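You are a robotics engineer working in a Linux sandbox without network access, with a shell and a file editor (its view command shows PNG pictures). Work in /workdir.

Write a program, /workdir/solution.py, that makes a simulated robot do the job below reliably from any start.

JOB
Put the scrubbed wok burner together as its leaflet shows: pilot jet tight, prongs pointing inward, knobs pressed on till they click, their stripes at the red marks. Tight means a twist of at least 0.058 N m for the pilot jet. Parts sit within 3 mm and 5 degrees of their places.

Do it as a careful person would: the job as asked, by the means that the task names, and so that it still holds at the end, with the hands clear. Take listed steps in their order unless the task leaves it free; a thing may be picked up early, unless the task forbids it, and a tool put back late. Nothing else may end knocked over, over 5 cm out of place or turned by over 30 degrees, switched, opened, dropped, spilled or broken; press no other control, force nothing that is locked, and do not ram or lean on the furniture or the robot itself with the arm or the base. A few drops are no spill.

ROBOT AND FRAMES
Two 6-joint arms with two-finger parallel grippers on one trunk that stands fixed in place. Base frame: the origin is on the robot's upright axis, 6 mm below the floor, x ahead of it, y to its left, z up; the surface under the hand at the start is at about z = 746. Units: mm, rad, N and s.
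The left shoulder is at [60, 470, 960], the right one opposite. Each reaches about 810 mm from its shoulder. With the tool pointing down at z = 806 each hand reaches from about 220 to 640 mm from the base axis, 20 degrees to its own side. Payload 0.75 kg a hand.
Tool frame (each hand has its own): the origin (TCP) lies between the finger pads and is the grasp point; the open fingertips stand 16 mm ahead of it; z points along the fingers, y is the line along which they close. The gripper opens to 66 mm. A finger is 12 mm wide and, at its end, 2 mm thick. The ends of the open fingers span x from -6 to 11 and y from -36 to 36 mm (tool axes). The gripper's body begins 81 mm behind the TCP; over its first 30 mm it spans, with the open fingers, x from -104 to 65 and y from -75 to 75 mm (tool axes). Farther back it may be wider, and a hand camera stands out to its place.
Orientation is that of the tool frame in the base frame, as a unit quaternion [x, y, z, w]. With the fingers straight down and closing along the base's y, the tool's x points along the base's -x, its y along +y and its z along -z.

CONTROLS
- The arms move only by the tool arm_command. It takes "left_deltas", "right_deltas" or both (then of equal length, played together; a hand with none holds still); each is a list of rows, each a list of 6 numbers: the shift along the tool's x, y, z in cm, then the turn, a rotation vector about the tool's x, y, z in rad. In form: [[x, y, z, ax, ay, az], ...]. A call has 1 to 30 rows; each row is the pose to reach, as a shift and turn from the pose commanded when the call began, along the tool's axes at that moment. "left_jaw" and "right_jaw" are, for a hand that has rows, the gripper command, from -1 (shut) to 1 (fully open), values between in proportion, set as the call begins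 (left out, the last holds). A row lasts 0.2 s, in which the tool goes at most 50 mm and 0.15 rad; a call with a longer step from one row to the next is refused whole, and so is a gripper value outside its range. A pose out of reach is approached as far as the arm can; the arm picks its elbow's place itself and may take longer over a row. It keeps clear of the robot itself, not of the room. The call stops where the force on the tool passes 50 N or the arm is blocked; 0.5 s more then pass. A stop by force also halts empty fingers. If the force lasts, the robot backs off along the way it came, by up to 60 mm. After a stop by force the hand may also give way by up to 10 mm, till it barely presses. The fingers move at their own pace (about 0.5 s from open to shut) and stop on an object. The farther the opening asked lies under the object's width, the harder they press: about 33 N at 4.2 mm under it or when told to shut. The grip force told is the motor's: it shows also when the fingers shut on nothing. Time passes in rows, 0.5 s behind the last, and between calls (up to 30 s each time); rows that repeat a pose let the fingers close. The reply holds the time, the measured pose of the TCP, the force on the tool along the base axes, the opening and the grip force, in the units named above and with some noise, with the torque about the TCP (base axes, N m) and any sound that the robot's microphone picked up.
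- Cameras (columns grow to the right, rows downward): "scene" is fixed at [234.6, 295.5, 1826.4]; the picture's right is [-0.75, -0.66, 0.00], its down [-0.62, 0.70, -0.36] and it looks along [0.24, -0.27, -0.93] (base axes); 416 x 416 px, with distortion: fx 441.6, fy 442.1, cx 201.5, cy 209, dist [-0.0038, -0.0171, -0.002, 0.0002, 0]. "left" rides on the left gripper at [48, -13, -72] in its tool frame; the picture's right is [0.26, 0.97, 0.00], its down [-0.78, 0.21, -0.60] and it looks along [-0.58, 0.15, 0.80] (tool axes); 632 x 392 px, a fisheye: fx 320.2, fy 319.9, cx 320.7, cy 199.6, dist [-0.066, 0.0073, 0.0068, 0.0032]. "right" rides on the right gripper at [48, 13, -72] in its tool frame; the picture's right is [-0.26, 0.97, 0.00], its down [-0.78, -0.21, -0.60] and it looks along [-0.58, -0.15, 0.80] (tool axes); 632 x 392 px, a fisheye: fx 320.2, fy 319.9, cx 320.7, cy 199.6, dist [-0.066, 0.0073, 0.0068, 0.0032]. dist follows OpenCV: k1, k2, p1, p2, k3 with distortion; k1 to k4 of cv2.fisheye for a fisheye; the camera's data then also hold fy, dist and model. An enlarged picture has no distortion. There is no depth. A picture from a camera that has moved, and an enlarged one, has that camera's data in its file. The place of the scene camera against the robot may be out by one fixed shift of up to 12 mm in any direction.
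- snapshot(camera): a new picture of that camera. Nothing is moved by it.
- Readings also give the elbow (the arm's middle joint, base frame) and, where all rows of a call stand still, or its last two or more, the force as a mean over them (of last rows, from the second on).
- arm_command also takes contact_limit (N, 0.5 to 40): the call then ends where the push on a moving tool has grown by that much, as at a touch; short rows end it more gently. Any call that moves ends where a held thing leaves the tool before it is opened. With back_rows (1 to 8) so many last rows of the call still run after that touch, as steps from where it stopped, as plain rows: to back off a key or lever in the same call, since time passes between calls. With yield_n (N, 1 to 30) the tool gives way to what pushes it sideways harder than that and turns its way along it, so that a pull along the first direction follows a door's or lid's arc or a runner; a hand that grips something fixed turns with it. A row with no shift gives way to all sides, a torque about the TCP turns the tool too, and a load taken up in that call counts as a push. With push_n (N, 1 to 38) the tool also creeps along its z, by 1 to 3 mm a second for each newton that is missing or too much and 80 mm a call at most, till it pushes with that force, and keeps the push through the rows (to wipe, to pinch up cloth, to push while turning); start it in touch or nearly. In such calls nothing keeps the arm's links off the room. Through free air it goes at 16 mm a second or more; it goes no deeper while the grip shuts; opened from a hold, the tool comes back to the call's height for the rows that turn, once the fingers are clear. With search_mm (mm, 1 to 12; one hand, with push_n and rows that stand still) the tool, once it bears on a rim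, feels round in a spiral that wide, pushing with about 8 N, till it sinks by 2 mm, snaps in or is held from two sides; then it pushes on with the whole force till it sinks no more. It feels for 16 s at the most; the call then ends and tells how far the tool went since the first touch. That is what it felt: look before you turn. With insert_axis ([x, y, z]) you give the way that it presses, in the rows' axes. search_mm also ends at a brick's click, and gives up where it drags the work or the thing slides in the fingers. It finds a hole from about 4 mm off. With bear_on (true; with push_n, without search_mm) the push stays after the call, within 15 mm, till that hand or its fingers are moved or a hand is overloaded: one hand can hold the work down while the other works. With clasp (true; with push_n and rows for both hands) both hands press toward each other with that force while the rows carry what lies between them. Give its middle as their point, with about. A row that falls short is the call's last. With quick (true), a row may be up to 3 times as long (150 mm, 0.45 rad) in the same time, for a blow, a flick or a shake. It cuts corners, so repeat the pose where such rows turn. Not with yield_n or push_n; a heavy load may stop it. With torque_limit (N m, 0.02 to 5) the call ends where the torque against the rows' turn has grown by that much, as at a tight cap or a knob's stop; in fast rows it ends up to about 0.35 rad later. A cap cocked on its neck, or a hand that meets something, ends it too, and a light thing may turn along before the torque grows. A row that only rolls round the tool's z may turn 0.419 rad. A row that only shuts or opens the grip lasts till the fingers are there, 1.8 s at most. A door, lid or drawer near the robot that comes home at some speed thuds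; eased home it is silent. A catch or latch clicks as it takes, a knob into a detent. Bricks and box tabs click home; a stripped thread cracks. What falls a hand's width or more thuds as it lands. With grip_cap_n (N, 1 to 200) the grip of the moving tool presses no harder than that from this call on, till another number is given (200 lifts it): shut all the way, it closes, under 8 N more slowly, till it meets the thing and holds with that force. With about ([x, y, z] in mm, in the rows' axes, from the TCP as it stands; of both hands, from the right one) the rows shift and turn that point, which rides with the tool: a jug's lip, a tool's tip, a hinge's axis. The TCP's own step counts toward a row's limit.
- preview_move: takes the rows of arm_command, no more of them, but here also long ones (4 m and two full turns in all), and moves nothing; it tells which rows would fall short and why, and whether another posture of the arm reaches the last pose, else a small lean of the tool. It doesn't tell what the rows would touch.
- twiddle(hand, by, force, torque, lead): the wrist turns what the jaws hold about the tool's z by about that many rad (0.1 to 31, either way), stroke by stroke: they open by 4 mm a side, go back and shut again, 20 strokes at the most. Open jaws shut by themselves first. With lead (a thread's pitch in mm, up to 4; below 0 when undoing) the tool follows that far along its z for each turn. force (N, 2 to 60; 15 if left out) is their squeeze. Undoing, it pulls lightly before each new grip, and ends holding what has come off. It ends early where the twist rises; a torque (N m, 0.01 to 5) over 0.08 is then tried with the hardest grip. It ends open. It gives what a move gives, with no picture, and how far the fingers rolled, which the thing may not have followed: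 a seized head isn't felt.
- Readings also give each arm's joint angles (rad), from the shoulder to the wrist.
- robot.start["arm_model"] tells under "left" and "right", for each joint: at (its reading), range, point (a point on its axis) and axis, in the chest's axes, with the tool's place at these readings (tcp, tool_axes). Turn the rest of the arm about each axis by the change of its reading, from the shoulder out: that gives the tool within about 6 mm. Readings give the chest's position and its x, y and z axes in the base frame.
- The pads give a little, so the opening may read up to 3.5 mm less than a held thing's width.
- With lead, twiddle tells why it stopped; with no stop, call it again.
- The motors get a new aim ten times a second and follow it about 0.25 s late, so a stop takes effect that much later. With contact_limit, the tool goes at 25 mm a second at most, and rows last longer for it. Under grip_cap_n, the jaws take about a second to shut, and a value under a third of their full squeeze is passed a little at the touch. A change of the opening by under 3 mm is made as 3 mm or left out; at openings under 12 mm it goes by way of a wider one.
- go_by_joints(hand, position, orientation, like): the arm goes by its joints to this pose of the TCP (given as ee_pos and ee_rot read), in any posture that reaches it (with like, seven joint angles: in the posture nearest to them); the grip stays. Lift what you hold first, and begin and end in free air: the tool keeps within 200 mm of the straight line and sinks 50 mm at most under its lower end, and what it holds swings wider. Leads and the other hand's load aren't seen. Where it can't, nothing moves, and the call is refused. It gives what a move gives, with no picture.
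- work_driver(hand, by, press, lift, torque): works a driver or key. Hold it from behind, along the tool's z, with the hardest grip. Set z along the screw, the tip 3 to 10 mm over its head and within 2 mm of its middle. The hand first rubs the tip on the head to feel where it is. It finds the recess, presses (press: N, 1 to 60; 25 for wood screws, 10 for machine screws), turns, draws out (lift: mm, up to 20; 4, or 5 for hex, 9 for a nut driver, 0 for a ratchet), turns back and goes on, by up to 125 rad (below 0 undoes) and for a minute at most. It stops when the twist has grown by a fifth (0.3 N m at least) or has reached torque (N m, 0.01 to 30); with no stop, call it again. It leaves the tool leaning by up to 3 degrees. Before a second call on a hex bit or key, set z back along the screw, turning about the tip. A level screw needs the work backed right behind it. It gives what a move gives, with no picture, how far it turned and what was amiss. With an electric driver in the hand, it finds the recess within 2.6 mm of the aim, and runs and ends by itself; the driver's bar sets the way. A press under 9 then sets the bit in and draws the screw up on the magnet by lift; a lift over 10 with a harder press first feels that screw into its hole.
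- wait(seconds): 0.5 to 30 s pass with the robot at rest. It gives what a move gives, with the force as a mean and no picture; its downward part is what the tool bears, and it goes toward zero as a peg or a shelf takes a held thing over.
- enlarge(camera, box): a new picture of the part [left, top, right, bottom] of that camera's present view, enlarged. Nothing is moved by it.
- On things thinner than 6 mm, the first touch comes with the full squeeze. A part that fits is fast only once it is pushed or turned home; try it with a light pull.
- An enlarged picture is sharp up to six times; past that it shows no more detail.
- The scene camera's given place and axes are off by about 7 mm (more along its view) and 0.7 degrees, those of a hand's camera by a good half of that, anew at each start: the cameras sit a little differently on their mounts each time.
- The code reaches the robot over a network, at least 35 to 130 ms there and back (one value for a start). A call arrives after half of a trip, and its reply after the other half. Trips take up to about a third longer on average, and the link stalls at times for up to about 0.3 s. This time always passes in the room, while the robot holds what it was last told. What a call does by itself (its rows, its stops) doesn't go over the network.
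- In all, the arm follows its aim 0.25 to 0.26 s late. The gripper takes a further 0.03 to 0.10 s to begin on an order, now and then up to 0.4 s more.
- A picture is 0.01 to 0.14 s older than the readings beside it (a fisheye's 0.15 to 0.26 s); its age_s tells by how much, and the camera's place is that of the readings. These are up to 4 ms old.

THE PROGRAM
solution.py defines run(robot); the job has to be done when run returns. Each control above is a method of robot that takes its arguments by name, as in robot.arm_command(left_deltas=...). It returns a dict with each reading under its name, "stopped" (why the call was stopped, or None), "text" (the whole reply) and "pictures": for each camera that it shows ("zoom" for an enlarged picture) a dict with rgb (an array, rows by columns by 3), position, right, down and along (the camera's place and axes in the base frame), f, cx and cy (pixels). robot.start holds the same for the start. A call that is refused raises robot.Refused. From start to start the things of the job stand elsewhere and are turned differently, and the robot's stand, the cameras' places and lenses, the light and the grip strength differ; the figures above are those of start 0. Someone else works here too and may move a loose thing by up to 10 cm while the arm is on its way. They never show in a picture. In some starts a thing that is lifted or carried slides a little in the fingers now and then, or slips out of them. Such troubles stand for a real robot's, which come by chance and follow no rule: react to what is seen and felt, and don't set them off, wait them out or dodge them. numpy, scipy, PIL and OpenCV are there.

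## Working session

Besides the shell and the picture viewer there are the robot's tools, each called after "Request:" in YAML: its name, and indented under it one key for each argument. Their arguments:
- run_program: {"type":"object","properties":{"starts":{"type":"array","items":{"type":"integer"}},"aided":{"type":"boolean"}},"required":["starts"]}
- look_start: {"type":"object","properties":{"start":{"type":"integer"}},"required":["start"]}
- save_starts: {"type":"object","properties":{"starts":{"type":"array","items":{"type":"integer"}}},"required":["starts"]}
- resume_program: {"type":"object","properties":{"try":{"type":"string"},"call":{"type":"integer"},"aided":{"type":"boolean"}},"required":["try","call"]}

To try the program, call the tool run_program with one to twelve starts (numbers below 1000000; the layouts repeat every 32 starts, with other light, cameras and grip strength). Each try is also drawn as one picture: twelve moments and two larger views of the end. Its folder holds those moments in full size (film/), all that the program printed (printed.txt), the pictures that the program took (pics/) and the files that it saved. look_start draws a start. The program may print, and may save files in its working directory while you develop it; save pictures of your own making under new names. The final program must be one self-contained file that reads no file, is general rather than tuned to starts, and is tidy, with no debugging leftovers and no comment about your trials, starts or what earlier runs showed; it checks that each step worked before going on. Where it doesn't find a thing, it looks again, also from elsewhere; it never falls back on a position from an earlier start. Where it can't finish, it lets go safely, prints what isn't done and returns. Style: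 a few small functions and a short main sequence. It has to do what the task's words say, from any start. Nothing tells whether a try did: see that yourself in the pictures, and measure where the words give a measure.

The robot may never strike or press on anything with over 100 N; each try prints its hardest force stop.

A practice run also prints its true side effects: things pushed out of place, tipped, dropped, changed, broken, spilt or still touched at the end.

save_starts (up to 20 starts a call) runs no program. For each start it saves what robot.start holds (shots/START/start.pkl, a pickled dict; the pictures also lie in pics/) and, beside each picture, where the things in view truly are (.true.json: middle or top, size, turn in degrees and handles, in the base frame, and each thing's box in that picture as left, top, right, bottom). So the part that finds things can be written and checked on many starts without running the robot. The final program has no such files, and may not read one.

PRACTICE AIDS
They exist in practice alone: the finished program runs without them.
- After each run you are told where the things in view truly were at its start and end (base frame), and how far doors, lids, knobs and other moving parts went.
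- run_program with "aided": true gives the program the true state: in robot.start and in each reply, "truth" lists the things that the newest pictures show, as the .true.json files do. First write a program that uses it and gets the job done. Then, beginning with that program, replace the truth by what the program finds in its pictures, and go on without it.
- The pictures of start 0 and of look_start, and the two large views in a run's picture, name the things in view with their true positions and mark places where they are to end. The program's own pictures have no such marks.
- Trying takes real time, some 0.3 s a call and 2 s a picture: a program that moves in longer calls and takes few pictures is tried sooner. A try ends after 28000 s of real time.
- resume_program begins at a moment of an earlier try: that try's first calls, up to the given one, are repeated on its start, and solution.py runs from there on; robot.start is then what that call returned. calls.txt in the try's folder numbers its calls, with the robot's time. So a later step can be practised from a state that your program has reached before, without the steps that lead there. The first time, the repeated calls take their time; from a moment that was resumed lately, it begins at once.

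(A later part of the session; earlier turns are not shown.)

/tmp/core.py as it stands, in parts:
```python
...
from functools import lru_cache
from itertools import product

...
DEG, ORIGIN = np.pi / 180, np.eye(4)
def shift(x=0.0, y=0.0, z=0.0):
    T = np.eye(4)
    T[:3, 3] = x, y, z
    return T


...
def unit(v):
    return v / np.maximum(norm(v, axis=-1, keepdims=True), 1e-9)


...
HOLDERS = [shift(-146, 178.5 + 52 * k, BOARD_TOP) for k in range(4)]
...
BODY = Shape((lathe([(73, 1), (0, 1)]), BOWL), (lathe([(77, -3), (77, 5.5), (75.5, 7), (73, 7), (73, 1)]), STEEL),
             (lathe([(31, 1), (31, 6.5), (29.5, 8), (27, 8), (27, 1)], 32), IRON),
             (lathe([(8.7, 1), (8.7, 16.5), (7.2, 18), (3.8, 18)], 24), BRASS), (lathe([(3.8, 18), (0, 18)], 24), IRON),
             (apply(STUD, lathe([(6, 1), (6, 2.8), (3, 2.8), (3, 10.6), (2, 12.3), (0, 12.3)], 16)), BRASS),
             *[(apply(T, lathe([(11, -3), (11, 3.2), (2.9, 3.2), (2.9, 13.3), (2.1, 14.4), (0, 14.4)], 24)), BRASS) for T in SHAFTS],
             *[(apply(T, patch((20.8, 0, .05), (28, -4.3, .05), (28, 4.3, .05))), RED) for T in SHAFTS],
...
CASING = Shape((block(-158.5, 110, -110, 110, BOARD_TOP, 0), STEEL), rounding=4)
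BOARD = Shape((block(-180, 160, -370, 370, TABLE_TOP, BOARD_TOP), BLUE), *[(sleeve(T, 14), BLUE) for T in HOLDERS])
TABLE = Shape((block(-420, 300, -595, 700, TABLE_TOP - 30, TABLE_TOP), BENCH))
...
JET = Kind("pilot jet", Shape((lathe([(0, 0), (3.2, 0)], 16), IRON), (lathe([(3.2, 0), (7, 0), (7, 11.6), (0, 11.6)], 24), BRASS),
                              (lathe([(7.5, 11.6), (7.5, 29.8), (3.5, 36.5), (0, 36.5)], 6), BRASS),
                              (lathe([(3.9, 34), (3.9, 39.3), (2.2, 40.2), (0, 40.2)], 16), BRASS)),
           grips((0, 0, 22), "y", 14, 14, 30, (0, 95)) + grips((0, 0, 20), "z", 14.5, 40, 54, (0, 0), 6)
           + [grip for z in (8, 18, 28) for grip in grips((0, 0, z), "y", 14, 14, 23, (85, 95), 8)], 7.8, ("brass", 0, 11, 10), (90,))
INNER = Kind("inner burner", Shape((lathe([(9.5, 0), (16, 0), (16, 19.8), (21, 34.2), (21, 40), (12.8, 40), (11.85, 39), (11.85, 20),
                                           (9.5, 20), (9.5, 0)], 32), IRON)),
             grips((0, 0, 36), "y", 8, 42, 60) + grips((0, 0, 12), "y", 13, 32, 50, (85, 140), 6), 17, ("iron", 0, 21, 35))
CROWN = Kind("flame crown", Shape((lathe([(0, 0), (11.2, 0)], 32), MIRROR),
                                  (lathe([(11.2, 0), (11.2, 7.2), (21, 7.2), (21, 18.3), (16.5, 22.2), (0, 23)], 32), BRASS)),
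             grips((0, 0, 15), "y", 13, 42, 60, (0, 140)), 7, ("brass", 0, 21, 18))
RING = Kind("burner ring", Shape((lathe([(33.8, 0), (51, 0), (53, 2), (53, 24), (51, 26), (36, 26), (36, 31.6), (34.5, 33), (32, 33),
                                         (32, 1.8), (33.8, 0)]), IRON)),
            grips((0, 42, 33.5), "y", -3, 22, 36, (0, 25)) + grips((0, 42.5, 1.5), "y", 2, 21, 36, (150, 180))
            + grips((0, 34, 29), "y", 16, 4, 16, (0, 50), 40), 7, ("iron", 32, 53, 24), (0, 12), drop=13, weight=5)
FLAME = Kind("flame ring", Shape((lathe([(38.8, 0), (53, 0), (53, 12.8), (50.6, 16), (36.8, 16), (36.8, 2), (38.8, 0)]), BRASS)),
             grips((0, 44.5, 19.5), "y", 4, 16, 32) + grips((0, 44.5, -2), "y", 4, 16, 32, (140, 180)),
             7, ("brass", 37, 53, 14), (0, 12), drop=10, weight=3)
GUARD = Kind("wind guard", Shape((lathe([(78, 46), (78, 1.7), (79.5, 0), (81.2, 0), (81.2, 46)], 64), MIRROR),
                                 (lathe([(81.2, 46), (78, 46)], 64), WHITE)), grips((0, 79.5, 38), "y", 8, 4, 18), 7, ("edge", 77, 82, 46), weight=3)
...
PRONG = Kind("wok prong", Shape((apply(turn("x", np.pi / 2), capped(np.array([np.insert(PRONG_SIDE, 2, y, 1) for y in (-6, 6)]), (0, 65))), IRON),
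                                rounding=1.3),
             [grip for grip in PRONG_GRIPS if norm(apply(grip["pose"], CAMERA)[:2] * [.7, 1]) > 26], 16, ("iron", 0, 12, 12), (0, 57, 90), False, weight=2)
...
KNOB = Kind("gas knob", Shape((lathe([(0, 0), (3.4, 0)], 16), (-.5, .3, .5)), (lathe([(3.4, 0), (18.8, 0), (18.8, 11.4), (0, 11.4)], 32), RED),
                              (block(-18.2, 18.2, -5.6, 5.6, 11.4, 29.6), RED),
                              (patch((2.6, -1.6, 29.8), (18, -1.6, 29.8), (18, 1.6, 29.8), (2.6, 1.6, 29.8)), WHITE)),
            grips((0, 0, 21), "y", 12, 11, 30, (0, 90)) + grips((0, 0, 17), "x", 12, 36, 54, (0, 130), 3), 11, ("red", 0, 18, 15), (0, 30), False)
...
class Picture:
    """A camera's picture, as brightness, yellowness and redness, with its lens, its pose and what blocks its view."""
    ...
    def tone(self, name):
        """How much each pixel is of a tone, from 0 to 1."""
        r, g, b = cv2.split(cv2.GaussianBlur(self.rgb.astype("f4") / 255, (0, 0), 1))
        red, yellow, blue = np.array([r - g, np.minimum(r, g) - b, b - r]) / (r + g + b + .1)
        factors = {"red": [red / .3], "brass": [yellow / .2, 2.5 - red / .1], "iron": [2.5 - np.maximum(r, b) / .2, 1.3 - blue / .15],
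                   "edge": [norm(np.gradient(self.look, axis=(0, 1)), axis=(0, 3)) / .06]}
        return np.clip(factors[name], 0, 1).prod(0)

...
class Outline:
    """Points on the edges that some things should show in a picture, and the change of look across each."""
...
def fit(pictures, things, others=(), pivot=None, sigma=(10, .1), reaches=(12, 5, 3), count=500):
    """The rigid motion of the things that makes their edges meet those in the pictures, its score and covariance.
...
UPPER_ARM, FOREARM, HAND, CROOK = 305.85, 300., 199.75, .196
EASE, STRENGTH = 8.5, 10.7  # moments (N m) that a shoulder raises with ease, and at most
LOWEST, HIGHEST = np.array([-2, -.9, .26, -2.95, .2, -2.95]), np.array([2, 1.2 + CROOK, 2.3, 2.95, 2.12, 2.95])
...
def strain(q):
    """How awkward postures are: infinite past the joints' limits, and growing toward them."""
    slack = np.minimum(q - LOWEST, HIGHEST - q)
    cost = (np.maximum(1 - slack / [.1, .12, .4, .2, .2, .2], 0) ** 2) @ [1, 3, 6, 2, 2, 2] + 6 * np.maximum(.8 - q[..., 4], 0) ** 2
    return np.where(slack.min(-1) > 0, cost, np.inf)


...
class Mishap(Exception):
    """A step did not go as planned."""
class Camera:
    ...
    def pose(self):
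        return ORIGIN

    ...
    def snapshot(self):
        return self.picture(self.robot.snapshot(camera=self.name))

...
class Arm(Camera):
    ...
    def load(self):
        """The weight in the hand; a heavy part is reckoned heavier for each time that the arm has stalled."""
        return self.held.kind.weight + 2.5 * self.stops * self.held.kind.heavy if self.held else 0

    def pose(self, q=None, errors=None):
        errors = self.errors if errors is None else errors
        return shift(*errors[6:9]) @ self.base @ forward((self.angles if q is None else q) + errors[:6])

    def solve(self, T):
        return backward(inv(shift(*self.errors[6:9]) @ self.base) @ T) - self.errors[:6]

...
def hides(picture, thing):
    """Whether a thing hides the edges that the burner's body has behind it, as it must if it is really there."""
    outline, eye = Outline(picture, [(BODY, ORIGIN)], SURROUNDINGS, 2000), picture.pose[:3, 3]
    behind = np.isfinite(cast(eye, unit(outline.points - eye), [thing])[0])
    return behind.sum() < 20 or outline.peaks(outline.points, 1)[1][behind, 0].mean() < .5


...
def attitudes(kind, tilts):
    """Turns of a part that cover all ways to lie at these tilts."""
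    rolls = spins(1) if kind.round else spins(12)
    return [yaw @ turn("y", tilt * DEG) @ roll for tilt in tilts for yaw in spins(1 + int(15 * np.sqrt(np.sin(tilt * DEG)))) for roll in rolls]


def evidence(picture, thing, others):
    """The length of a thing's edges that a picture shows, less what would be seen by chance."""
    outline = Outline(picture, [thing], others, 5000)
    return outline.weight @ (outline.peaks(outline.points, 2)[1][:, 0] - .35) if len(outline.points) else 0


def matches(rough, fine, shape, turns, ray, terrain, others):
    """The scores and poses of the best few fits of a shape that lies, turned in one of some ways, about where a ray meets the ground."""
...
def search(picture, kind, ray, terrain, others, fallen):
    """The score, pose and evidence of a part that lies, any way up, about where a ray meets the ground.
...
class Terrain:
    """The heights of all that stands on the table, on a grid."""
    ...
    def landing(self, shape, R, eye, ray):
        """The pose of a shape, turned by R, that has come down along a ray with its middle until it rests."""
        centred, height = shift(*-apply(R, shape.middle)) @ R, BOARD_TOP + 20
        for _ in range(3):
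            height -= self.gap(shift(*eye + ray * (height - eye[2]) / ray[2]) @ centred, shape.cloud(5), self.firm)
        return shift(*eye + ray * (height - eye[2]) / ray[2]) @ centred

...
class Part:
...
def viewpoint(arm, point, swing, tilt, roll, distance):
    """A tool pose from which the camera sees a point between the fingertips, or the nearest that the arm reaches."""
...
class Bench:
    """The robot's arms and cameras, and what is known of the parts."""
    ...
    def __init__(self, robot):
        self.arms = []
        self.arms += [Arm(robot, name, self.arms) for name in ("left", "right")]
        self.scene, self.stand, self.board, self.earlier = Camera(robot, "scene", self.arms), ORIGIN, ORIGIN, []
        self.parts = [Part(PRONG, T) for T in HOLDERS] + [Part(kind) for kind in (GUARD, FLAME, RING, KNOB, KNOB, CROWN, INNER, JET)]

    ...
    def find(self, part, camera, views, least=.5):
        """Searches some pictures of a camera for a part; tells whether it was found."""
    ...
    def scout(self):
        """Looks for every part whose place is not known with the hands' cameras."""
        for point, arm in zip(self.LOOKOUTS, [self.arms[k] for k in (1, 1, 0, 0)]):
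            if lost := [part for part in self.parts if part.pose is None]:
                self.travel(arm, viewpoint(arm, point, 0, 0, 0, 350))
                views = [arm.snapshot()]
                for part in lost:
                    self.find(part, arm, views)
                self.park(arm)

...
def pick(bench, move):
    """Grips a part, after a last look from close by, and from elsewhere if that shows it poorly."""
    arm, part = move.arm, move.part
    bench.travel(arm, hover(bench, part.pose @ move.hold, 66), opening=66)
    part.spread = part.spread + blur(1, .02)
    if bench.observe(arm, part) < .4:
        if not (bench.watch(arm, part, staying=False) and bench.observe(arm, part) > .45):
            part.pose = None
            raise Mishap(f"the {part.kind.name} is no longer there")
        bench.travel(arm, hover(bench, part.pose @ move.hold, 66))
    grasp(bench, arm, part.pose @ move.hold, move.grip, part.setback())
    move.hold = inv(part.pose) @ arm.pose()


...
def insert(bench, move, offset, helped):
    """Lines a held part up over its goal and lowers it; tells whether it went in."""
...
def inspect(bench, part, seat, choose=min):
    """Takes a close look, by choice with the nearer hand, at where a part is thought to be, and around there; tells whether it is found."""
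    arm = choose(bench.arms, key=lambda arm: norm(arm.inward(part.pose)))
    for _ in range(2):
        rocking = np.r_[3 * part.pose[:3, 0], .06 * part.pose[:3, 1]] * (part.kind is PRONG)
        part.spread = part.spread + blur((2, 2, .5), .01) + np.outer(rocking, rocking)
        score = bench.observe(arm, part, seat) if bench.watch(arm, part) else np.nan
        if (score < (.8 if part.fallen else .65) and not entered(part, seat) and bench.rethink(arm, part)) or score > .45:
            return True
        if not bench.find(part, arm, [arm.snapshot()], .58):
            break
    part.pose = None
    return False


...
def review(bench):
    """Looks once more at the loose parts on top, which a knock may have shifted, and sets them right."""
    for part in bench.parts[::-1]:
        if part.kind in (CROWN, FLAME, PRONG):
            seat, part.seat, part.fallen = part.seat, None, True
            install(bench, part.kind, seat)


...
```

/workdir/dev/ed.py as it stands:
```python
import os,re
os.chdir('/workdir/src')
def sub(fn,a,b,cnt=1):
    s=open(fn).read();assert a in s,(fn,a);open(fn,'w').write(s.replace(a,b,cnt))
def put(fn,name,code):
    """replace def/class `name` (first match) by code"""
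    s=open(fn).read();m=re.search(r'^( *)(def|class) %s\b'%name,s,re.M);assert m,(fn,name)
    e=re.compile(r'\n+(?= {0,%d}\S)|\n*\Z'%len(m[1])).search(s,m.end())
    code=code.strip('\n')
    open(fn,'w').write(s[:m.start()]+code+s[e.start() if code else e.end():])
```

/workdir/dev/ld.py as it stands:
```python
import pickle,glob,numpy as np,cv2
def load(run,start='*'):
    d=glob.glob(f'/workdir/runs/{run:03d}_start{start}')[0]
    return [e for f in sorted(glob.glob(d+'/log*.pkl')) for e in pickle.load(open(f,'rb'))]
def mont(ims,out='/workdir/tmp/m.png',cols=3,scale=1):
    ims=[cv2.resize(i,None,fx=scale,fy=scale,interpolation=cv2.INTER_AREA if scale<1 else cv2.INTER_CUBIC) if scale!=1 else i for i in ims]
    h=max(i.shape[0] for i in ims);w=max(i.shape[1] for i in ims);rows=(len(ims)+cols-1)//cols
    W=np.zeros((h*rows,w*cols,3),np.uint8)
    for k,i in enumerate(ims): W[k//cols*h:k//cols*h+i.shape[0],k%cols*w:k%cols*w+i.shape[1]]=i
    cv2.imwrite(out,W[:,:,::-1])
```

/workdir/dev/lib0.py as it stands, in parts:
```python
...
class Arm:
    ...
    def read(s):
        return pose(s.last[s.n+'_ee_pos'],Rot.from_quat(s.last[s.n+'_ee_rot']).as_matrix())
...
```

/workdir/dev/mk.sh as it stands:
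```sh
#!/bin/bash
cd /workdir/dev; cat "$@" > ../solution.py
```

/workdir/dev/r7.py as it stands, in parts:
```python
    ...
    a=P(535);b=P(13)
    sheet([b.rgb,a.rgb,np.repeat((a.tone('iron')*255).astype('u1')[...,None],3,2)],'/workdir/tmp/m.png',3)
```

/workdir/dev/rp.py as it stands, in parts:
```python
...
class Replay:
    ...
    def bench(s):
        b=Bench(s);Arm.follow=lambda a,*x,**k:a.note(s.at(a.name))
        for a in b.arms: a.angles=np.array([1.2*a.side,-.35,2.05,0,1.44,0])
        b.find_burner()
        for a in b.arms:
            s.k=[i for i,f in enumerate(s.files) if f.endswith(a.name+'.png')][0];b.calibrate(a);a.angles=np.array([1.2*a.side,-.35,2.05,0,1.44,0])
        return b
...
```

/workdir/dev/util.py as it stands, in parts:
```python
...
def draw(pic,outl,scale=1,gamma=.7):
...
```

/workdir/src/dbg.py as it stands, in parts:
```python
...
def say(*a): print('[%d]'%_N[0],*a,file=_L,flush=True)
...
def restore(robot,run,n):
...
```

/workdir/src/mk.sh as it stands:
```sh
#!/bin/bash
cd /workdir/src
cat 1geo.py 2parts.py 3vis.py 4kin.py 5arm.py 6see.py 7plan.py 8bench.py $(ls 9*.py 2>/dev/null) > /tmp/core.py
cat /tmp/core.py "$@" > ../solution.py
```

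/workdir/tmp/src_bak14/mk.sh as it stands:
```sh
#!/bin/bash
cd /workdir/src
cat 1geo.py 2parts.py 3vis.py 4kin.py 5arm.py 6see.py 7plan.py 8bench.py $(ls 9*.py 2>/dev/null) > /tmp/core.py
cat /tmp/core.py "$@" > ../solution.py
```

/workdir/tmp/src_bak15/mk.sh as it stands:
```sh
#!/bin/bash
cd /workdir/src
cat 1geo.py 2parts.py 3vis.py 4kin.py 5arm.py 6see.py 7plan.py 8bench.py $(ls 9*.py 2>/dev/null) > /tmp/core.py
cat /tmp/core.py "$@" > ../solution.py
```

```bash
cd /workdir/dev && ls ../runs/058_start262/pics | grep -v json | sort -n | awk -F_ '$1>330 && $1<400' | tr '\n' ' '; sed -n 43,153p ../src/3vis.py
```

```text
331_zoom.png 336_left.png 340_zoom.png 351_zoom.png 352_zoom.png 353_zoom.png 354_zoom.png 355_zoom.png 356_zoom.png 357_zoom.png 358_zoom.png 359_zoom.png 360_zoom.png 361_zoom.png 365_zoom.png 366_left.png 367_zoom.png 368_zoom.png 369_zoom.png 370_zoom.png 371_zoom.png 372_zoom.png 375_right.png 376_zoom.png 377_zoom.png 378_zoom.png 379_zoom.png 380_zoom.png 381_zoom.png 387_zoom.png 388_right.png 389_zoom.png 390_zoom.png 391_zoom.png 392_zoom.png 393_zoom.png 394_left.png 395_zoom.png 396_zoom.png 397_zoom.png 398_zoom.png 399_zoom.png     def holds(self, pixels, margin=3):
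        inside = ((pixels > margin) & (pixels < self.size - 1 - margin)).all(-1)
        return inside if self.fisheye is None else inside & (norm(pixels - self.centre, axis=-1) < 305)

    def free(self, rays):
        """How far the view is free along these rays."""
        return cast(np.zeros(3), rays @ self.pose[:3, :3], self.masks)[0]

    def at(self, pixels):
        flat = pixels.reshape(len(pixels), -1, 2).astype("f4")
        return cv2.remap(self.look, flat, None, cv2.INTER_LINEAR, borderMode=cv2.BORDER_REPLICATE).reshape(*pixels.shape[:-1], 3)


class Outline:
    """Points on the edges that some things should show in a picture, and the change of look across each."""

    def __init__(self, picture, things, others=(), count=500):
        self.picture, eye = picture, picture.pose[:3, 3]
        ends = np.concatenate([apply(T, shape.contours(apply(inv(T), eye))) for shape, T in things])
        a, b = ends[:, 0], ends[:, 1]
        length = norm(unit(b - eye) - unit(a - eye), axis=1) * picture.focus[0]
        length *= picture.holds(picture.project((a + b) / 2)) | (length > 40)
        marks = np.arange(1.5, length.sum(), spacing := max(3, length.sum() / (2 * count)))
        k = np.searchsorted(np.cumsum(length), marks)
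        along = (np.cumsum(length)[k] - marks) / length[k]
        points, tangent = b[k] + along[:, None] * (a - b)[k], unit(b - a)[k]
        keep = picture.holds(picture.project(points))
        points, tangent, inset = points[keep], tangent[keep], (ends[:, 2] - a)[k[keep]]
        rays, distance = unit(points - eye), norm(points - eye, axis=1)
        across = unit(np.cross(rays, tangent)) / picture.focus[0]
        fan = np.concatenate([rays, rays - 1.6 * across, rays + 1.6 * across])
        depth, look = cast(eye, fan, [*things, *others])
        depth, look = depth.reshape(3, -1), look.reshape(3, -1, 3)
        step = look[2] - look[1]
        keep = (depth[0] > distance - .5) & (depth[1:].max(0) > distance - 6) & ~(norm(step, axis=1) < .06)
        aside = across * (3 + picture.focus[0] / 150)
        keep[keep] = picture.free(np.r_[(rays - aside)[keep], (rays + aside)[keep]]).reshape(2, -1).min(0) > distance[keep] - 2
        self.points, self.step = (points + inset)[keep], step[keep]
        self.normal = unit(picture.project(self.points + (across * distance[:, None])[keep]) - picture.project(self.points))
        self.contrast = np.clip(np.nan_to_num(norm(self.step, axis=1), nan=.2) / .3, .3, 1)
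        self.weight = self.contrast / self.overlap(spacing)

    def overlap(self, spacing):
        """How many edges fall together in the picture at each point."""
        pixels = self.picture.project(self.points).astype("f4")
        across, along = [abs(n @ pixels.T - (n * pixels).sum(1)[:, None]) for n in np.array([self.normal, self.normal[:, ::-1] * [1, -1]], "f4")]
        return (np.maximum(1 - along / np.float32(spacing), 0) * (across < 1.5)).sum(1)

    def response(self, pixels):
        """How well the picture changes as expected at these pixels (points x places x 2), from 0 to 1."""
        n = self.normal[:, None]
        change = self.picture.at(pixels + n) - self.picture.at(pixels - n)
        signed, size = (change * unit(np.nan_to_num(self.step))[:, None]).sum(2), norm(change, axis=2)
        return np.where(np.isnan(self.step[:, :1]), .7 * size, np.maximum(signed, 0) + .15 * size)

    def peaks(self, points, reach):
        """Offsets along the normals and strengths of the four best edges near each point."""
        s = np.arange(-reach - 1, reach + 1.1, .5 if reach < 8 else 1)
        start = self.picture.project(points)
        line = start[:, None] + s[None, :, None] * self.normal[:, None]
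        side = self.normal[:, None, ::-1] * [1.2, -1.2]
        r = (self.response(line - side) + self.response(line) + self.response(line + side)) / 3
        a, b, c = r[:, :-2], r[:, 1:-1], r[:, 2:]
        strength = np.where((b > a) & (b >= c), b, 0)
        place = s[1:-1] + (s[1] - s[0]) * np.clip((c - a) / (2 * np.maximum(2 * b - a - c, 1e-9)), -.5, .5)
        best = np.argsort(-strength, 1)[:, :4]
        strength = np.take_along_axis(strength, best, 1) / (.06 * self.contrast[:, None])
        return (start * self.normal).sum(1)[:, None] + np.take_along_axis(place, best, 1), strength ** 2 / (1 + strength ** 2)

    def slide(self, reach, stride=1):
        """The shift in the picture, within reach, at which the outline fits best, and its score."""
        g, pixels, scores = np.arange(-reach, reach + 1, stride), self.picture.project(self.points)[:, None], []
        shifts = np.stack(np.meshgrid(g, g), 2).reshape(-1, 2)
        for batch in np.array_split(shifts, 1 + len(shifts) // 1000):
            r = self.response(pixels + batch) / (.06 * self.contrast[:, None])
            scores += list(self.weight @ (r * r / (1 + r * r)) / (self.weight.sum() + 3))
        return shifts[np.argmax(scores)], max(scores)


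def fit(pictures, things, others=(), pivot=None, sigma=(10, .1), reaches=(12, 5, 3), count=500):
    """The rigid motion of the things that makes their edges meet those in the pictures, its score and covariance.

    sigma gives the spread expected of the shift and of the turn about the pivot: two or six numbers, or a covariance."""
    pivot = apply(things[0][1], things[0][0].middle) if pivot is None else pivot
    prior = inv(sigma) if np.ndim(sigma) == 2 else np.diag(np.repeat(sigma, 6 // len(sigma)) ** -2.)
    x, score, info = np.zeros(6), 0., prior
    for reach in reaches:
        M = about(pivot, motion(x))
        outlines = [Outline(p, [(s, M @ T) for s, T in things], others, count) for p in pictures]
        outlines = [(o, apply(inv(M), o.points), *o.peaks(o.points, reach)) for o in outlines if len(o.points) > 5]
        if not outlines:
            return M, 0., inv(prior)
        for width in np.geomspace(reach / 2, max(reach / 6, .7), 5):
            M, info, pull, met, due = about(pivot, motion(x)), prior.copy(), -prior @ x, 0, 3
            for o, points, places, strength in outlines:
                p = apply(M, points)
                now = o.picture.project(p)
                slope = np.stack([((o.picture.project(p + .01 * e) - now) * o.normal).sum(1) * 100 for e in np.eye(3)], 1)
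                J = np.c_[slope, np.cross(p - pivot - x[:3], slope)]
                gap = places - (now * o.normal).sum(1)[:, None]
                w = strength * np.exp(-gap ** 2 / (2 * width ** 2))
                w *= (o.weight / (w.sum(1) + .15) / (4 * width ** 2))[:, None]
                info += J.T @ (J * w.sum(1)[:, None])
                pull += J.T @ (w * gap).sum(1)
                met += o.weight @ (strength * np.exp(-gap ** 2 / 4.5)).max(1)
                due += o.weight.sum()
            step = np.linalg.solve(info, pull)
            x, score = np.r_[x[:3] + step[:3], twist_of(motion(step) @ motion(x))[3:]], met / due
    return about(pivot, motion(x)), score, inv(info)
```

```bash
cd /workdir/dev && cat > s8.py <<'E'
from util import *
D='/workdir/runs/058_start262/'
k=pickle.load(open(D+'k0300.pkl','rb'))
kinds=[PRONG]*4+[GUARD, FLAME, RING, KNOB, KNOB, CROWN, INNER, JET]
things=[(K.shape,p[0]) for K,p in zip(kinds,k['parts']) if p[0] is not None]
stand=k['arms'][0]['base']@inv(k['arms'][0]['shoulder'])
ter=Terrain(things,stand,k['board']);back=[(BODY,ORIGIN),(CASING,ORIGIN),(BOARD,k['board']),(TABLE,k['board']),*things]
p=Picture(dict(json.load(open(D+'pics/358_zoom.json')),rgb=cv2.imread(D+'pics/358_zoom.png')[...,::-1].copy()),k['scene'])
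ray=unit(p.pose[:3,:3]@np.r_[(p.size/2-p.centre)/p.focus,1])
T=shift(-197,-106,-57)
M,sc,_=fit([p],[(INNER.shape,T)],back,sigma=(3,3,1,.15,.15,.15),reaches=(9,5,3));print(sc,(M@T)[:3,3],evidence(p,(INNER.shape,M@T),back),hides(p,(INNER.shape,M@T)))
print(ter.landing(INNER.shape,ORIGIN,p.pose[:3,3],ray)[:3,3])
for s,U in matches(p,p,INNER.shape,attitudes(INNER,(0,)),ray,ter,back): print(s,U[:3,3],evidence(p,(INNER.shape,U),back))
print(search(p,INNER,ray,ter,back,False))
cv2.imwrite('/workdir/tmp/m.png',np.hstack([draw(p,[Outline(p,[(INNER.shape,M@T)],back)],1),np.repeat((255*p.tone('iron')).astype('u1')[...,None],3,2)])[...,::-1])
E
python3 s8.py
```

```text
0.35020355416668597 [-197.56 -105.    -56.62] 9.507152500763448 True
[-173.7   -98.46  -30.6 ]
0.054475694593456137 [-177.17  -99.89  -56.07] -44.38918639936937
(np.float64(0.2183093856900186), array([[  -0.8 ,    0.06,    0.6 , -198.43],
       [   0.02,    1.  ,   -0.08,  -99.63],
       [  -0.6 ,   -0.05,   -0.8 ,  -12.62],
       [   0.  ,    0.  ,    0.  ,    1.  ]]), np.float64(-5.472858485170315))
```

View /workdir/tmp/m.png

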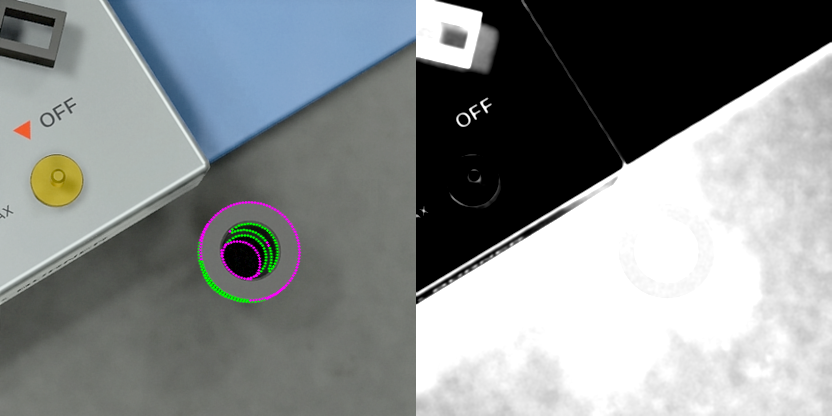

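```bash
cd /workdir && head -14 src/1geo.py && python3 - <<'E'
import sys;sys.path.insert(0,'dev')
from ed import *
sub('9act.py','''            part.pose = None
            raise Mishap(f"the {part.kind.name} is no longer there")''','''            bench.find(part, arm, [arm.snapshot()], .58)
            raise Mishap(f"the {part.kind.name} is no longer there")''')
sub('1geo.py','from itertools import product','from itertools import cycle, product')
sub('8bench.py','''        self.parts = [Part(PRONG, T) for T in HOLDERS]''','''        self.rolls = cycle((0, 0, 50, -50))
        self.parts = [Part(PRONG, T) for T in HOLDERS]''')
sub('8bench.py','''        """Looks for every part whose place is not known with the hands' cameras."""
''','''        """Looks for every part whose place is not known with the hands' cameras, turned anew from time to time to see past the fingers."""
        roll = next(self.rolls)
''')
sub('8bench.py','viewpoint(arm, point, 0, 0, 0, 350)','viewpoint(arm, point, 0, 0, roll, 350)')
E
cat > src/x16.py <<'E'
def main(robot):
    b=restore(robot,'058_start61',1018)
    review(b);say('DONE')
E
src/mk.sh dbg.py x16.py; python3 -c "import ast;ast.parse(open('solution.py').read())"; diff <(cat tmp/src_bak15/[1-9]*.py) /tmp/core.py
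```

```text
"""Assembles the wok burner: every part is found, gripped and seated by fitting its shape to the cameras' pictures."""
from contextlib import suppress
from copy import copy
from functools import lru_cache
from itertools import product

import cv2
import numpy as np
from numpy.linalg import inv, norm
from scipy.optimize import least_squares
from scipy.spatial.distance import cdist
from scipy.spatial.transform import Rotation

# ---------------------------------------------------------------- poses (4 x 4, mm)
5c5
< from itertools import product
---
> from itertools import cycle, product
770,771c770,771
< def tinted(picture, kind, T, others):
<     """Whether a picture has the tone of a kind of part where that should show."""
---
> def tinted(picture, kind, T, others, share=.45):
>     """Whether a picture has the tone of a kind of part over a share of where that should show."""
775c775
<     return picture.tone(kind.spot[0])[tuple(np.rint(pixels[shown]).astype(int).T[::-1])].sum() > .45 * shown.sum()
---
>     return picture.tone(kind.spot[0])[tuple(np.rint(pixels[shown]).astype(int).T[::-1])].sum() > share * shown.sum()
1083a1084
>         self.rolls = cycle((0, 0, 50, -50))
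1135c1136,1137
<         """Looks for every part whose place is not known with the hands' cameras."""
---
>         """Looks for every part whose place is not known with the hands' cameras, turned anew from time to time to see past the fingers."""
>         roll = next(self.rolls)
1138c1140
<                 self.travel(arm, viewpoint(arm, point, 0, 0, 0, 350))
---
>                 self.travel(arm, viewpoint(arm, point, 0, 0, roll, 350))
1211c1213,1214
<         A knob may show its stripe at the other end. A part near the given seat is in it where that explains the picture about as well."""
---
>         A knob may show its stripe at the other end. A part near the given seat is in it where that explains the picture about as well.
>         The bare inner burner has much the outline of the crown, but not its tone."""
1219a1223,1224
>         if part.kind is CROWN and score > 0 and not tinted(picture, CROWN, T, others, .22):
>             score = 0
1251,1252c1256,1257
<         """Swings an arm to a pose, just high enough to pass over everything."""
<         points, terrain, other = hand_cloud(66), self.terrain(arm.held), self.other(arm)
---
>         """Swings an arm to a pose, just high enough to pass over everything, also if a wide part droops in the fingers."""
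>         points, margin, terrain, other = hand_cloud(66), 18, self.terrain(arm.held), self.other(arm)
1254a1260
>             margin = max(margin, .4 * arm.held.kind.shape.radius)
1258c1264
<             if terrain.gap(arm.pose(np.linspace(a, b, 40)), points, heights).min() > 18:
---
>             if terrain.gap(arm.pose(np.linspace(a, b, 40)), points, heights).min() > margin:
1396c1402
<             part.pose = None
---
>             bench.find(part, arm, [arm.snapshot()], .58)
1431,1432c1437,1441
<     bench.travel(arm, shift(z=20) @ hover(bench, move.over(0), arm.opening, move))
<     gauge(bench, move, 1.5)
---
>     for _ in range(3):
>         bench.travel(arm, shift(z=20) @ hover(bench, move.over(0), arm.opening, move))
>         gauge(bench, move, 1.5)
>         if misfit(part, move.goal)[0] < 25:
>             break
1532c1541
<     return (misfit(part, seat) < ([2.8, 3, 2.2, 4] if part.kind is PRONG else [3.2, 3, 3.2, 6])).all()
---
>     return (abs(misfit(part, seat)) < ([2.8, 3, 2.2, 4] if part.kind is PRONG else [3.2, 3, 3.2, 6])).all()
1641c1650
<             seat, part.seat = part.seat, None
---
>             seat, part.seat, part.fallen = part.seat, None, True
```

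```bash
cd /workdir/dev && python3 - <<'E'
from util import *
class R:
    start=pickle.load(open('/workdir/runs/058_start262/start.pkl','rb'))
k=pickle.load(open('/workdir/runs/058_start262/k0300.pkl','rb'))
b=Bench(R)
for a,x in zip(b.arms,k['arms']): a.__dict__.update(x)
for point, arm in zip(b.LOOKOUTS, [b.arms[k] for k in (1, 1, 0, 0)]):
    for r in (0,50,-50):
        T=viewpoint(arm,point,0,0,r,350);print(arm.name,r,T[:3,3],arm.solve(T),strain(arm.solve(T)))
E
```

```text
right 0 [-177.   -303.41  202.52] [ 0.61  0.37  1.33 -0.03  1.43  0.14] 0.0
right 50 [-153.14 -205.43  202.52] [ 0.74  0.68  0.86 -0.03  1.59  1.14] 0.0
right -50 [-117.27 -384.67  202.52] [ 0.37  0.39  1.3  -0.03  1.44 -0.98] 0.0
right 0 [-292.68 -115.14  202.52] [ 1.08  0.67  0.88 -0.03  1.58  0.12] 0.0
right 50 [-341.54  -60.94  202.52] [ 1.21  0.83  0.61 -0.03  1.7   1.12] 0.0986077066901359
right -50 [-202.01 -159.3   202.52] [ 0.87  0.7   0.83 -0.03  1.6  -0.96] 0.0
left 0 [-154.37  258.09  195.51] [-0.36  0.47  1.22 -0.01  1.46 -0.05] 0.0
left 50 [-111.41  354.05  195.51] [-0.13  0.56  1.07 -0.01  1.51  1.05] 0.0
left -50 [-108.48  163.5   195.51] [-0.51  0.76  0.75 -0.01  1.63 -1.07] 0.0
left 0 [-146.05   81.6   215.51] [-0.69  0.82  0.59 -0.01  1.74 -0.04] 0.2014902956613164
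left 50 [-99.06 173.37 215.51] [-0.49  0.8   0.62 -0.01  1.72  1.04] 0.06589203194663164
left -50 [-202.59   18.95  215.51] [-0.85  0.79  0.63 -0.01  1.72 -1.07] 0.04198693348996338
```

Request:
resume_program:
  try: "058_start61"
  call: 1018
  aided: true

```text
start 61: the program ran to its end; ended at 1579 s after 99 calls; force stops 0; side effects: none; picture: runs/059_start61/film.png
truly, at the start (base frame, mm): inner burner middle [533.0, -39.0, 763.0], turned -84.0 degrees; flame crown middle [608.0, -66.0, 755.0], turned -143.0 degrees; burner ring middle [746.0, -208.0, 758.0], turned 174.0 degrees; flame ring middle [588.0, -197.0, 751.0], turned -155.0 degrees; wind guard middle [561.0, 424.0, 766.0], turned -173.0 degrees; wok prong middle [407.0, 450.0, 784.0], turned -84.0 degrees; wok prong middle [412.0, 399.0, 784.0], turned -84.0 degrees; wok prong middle [418.0, 347.0, 784.0], turned -84.0 degrees; wok prong middle [424.0, 295.0, 784.0], turned -84.0 degrees; pilot jet middle [342.0, 11.0, 739.0], turned -42.0 degrees; gas knob middle [394.0, -112.0, 746.0], turned 98.0 degrees; gas knob middle [371.0, -174.0, 746.0], turned -17.0 degrees; wok burner body middle [552.0, 129.0, 775.0], turned -84.0 degrees; burner board middle [560.0, 130.0, 744.0], turned -84.0 degrees
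truly, at the end (base frame, mm): inner burner middle [571.0, 130.0, 808.0], turned 144.0 degrees; flame crown middle [571.0, 130.0, 832.0], turned 39.0 degrees; burner ring middle [568.0, 130.0, 805.0], turned 116.0 degrees; flame ring middle [567.0, 130.0, 822.0], turned 161.0 degrees; wind guard middle [570.0, 129.0, 811.0], turned 175.0 degrees; wok prong middle [504.0, 183.0, 829.0], turned -128.0 degrees; wok prong middle [518.0, 65.0, 829.0], turned -39.0 degrees; wok prong middle [636.0, 78.0, 829.0], turned 51.0 degrees; wok prong middle [622.0, 196.0, 829.0], turned 142.0 degrees; pilot jet middle [506.0, 124.0, 812.0], turned -76.0 degrees; gas knob middle [434.0, 166.0, 807.0], turned -84.0 degrees; gas knob middle [445.0, 67.0, 807.0], turned -83.0 degrees; wok burner body middle [552.0, 129.0, 775.0], turned -84.0 degrees; burner board middle [560.0, 130.0, 744.0], turned -84.0 degrees; wok burner leaflet middle [832.0, 160.0, 864.0], turned -84.0 degrees; staff t-shirt middle [451.0, 654.0, 775.0], its own corners (two of the hem, then the upper outer ends) [[358.0, 635.0, 736.0], [460.0, 674.0, 733.0], [385.0, 516.0, 743.0], [376.0, 706.0, 732.0]], the middle of its top edge [565.0, 633.0, 736.0], 12% lying open
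real 1735 s
```

```bash
cd /workdir && python3 dev/br.py 059; src/mk.sh && cp solution.py tmp/solution_060.py && rm -rf tmp/src_bak16 && cp -r src tmp/src_bak16 && python3 -c "import solution" && wc solution.py && grep -c "say(\|pickle\|open(" solution.py
```

```text
61: R140d>? L35u+ end@1117
 1670 11972 92218 solution.py
0
```

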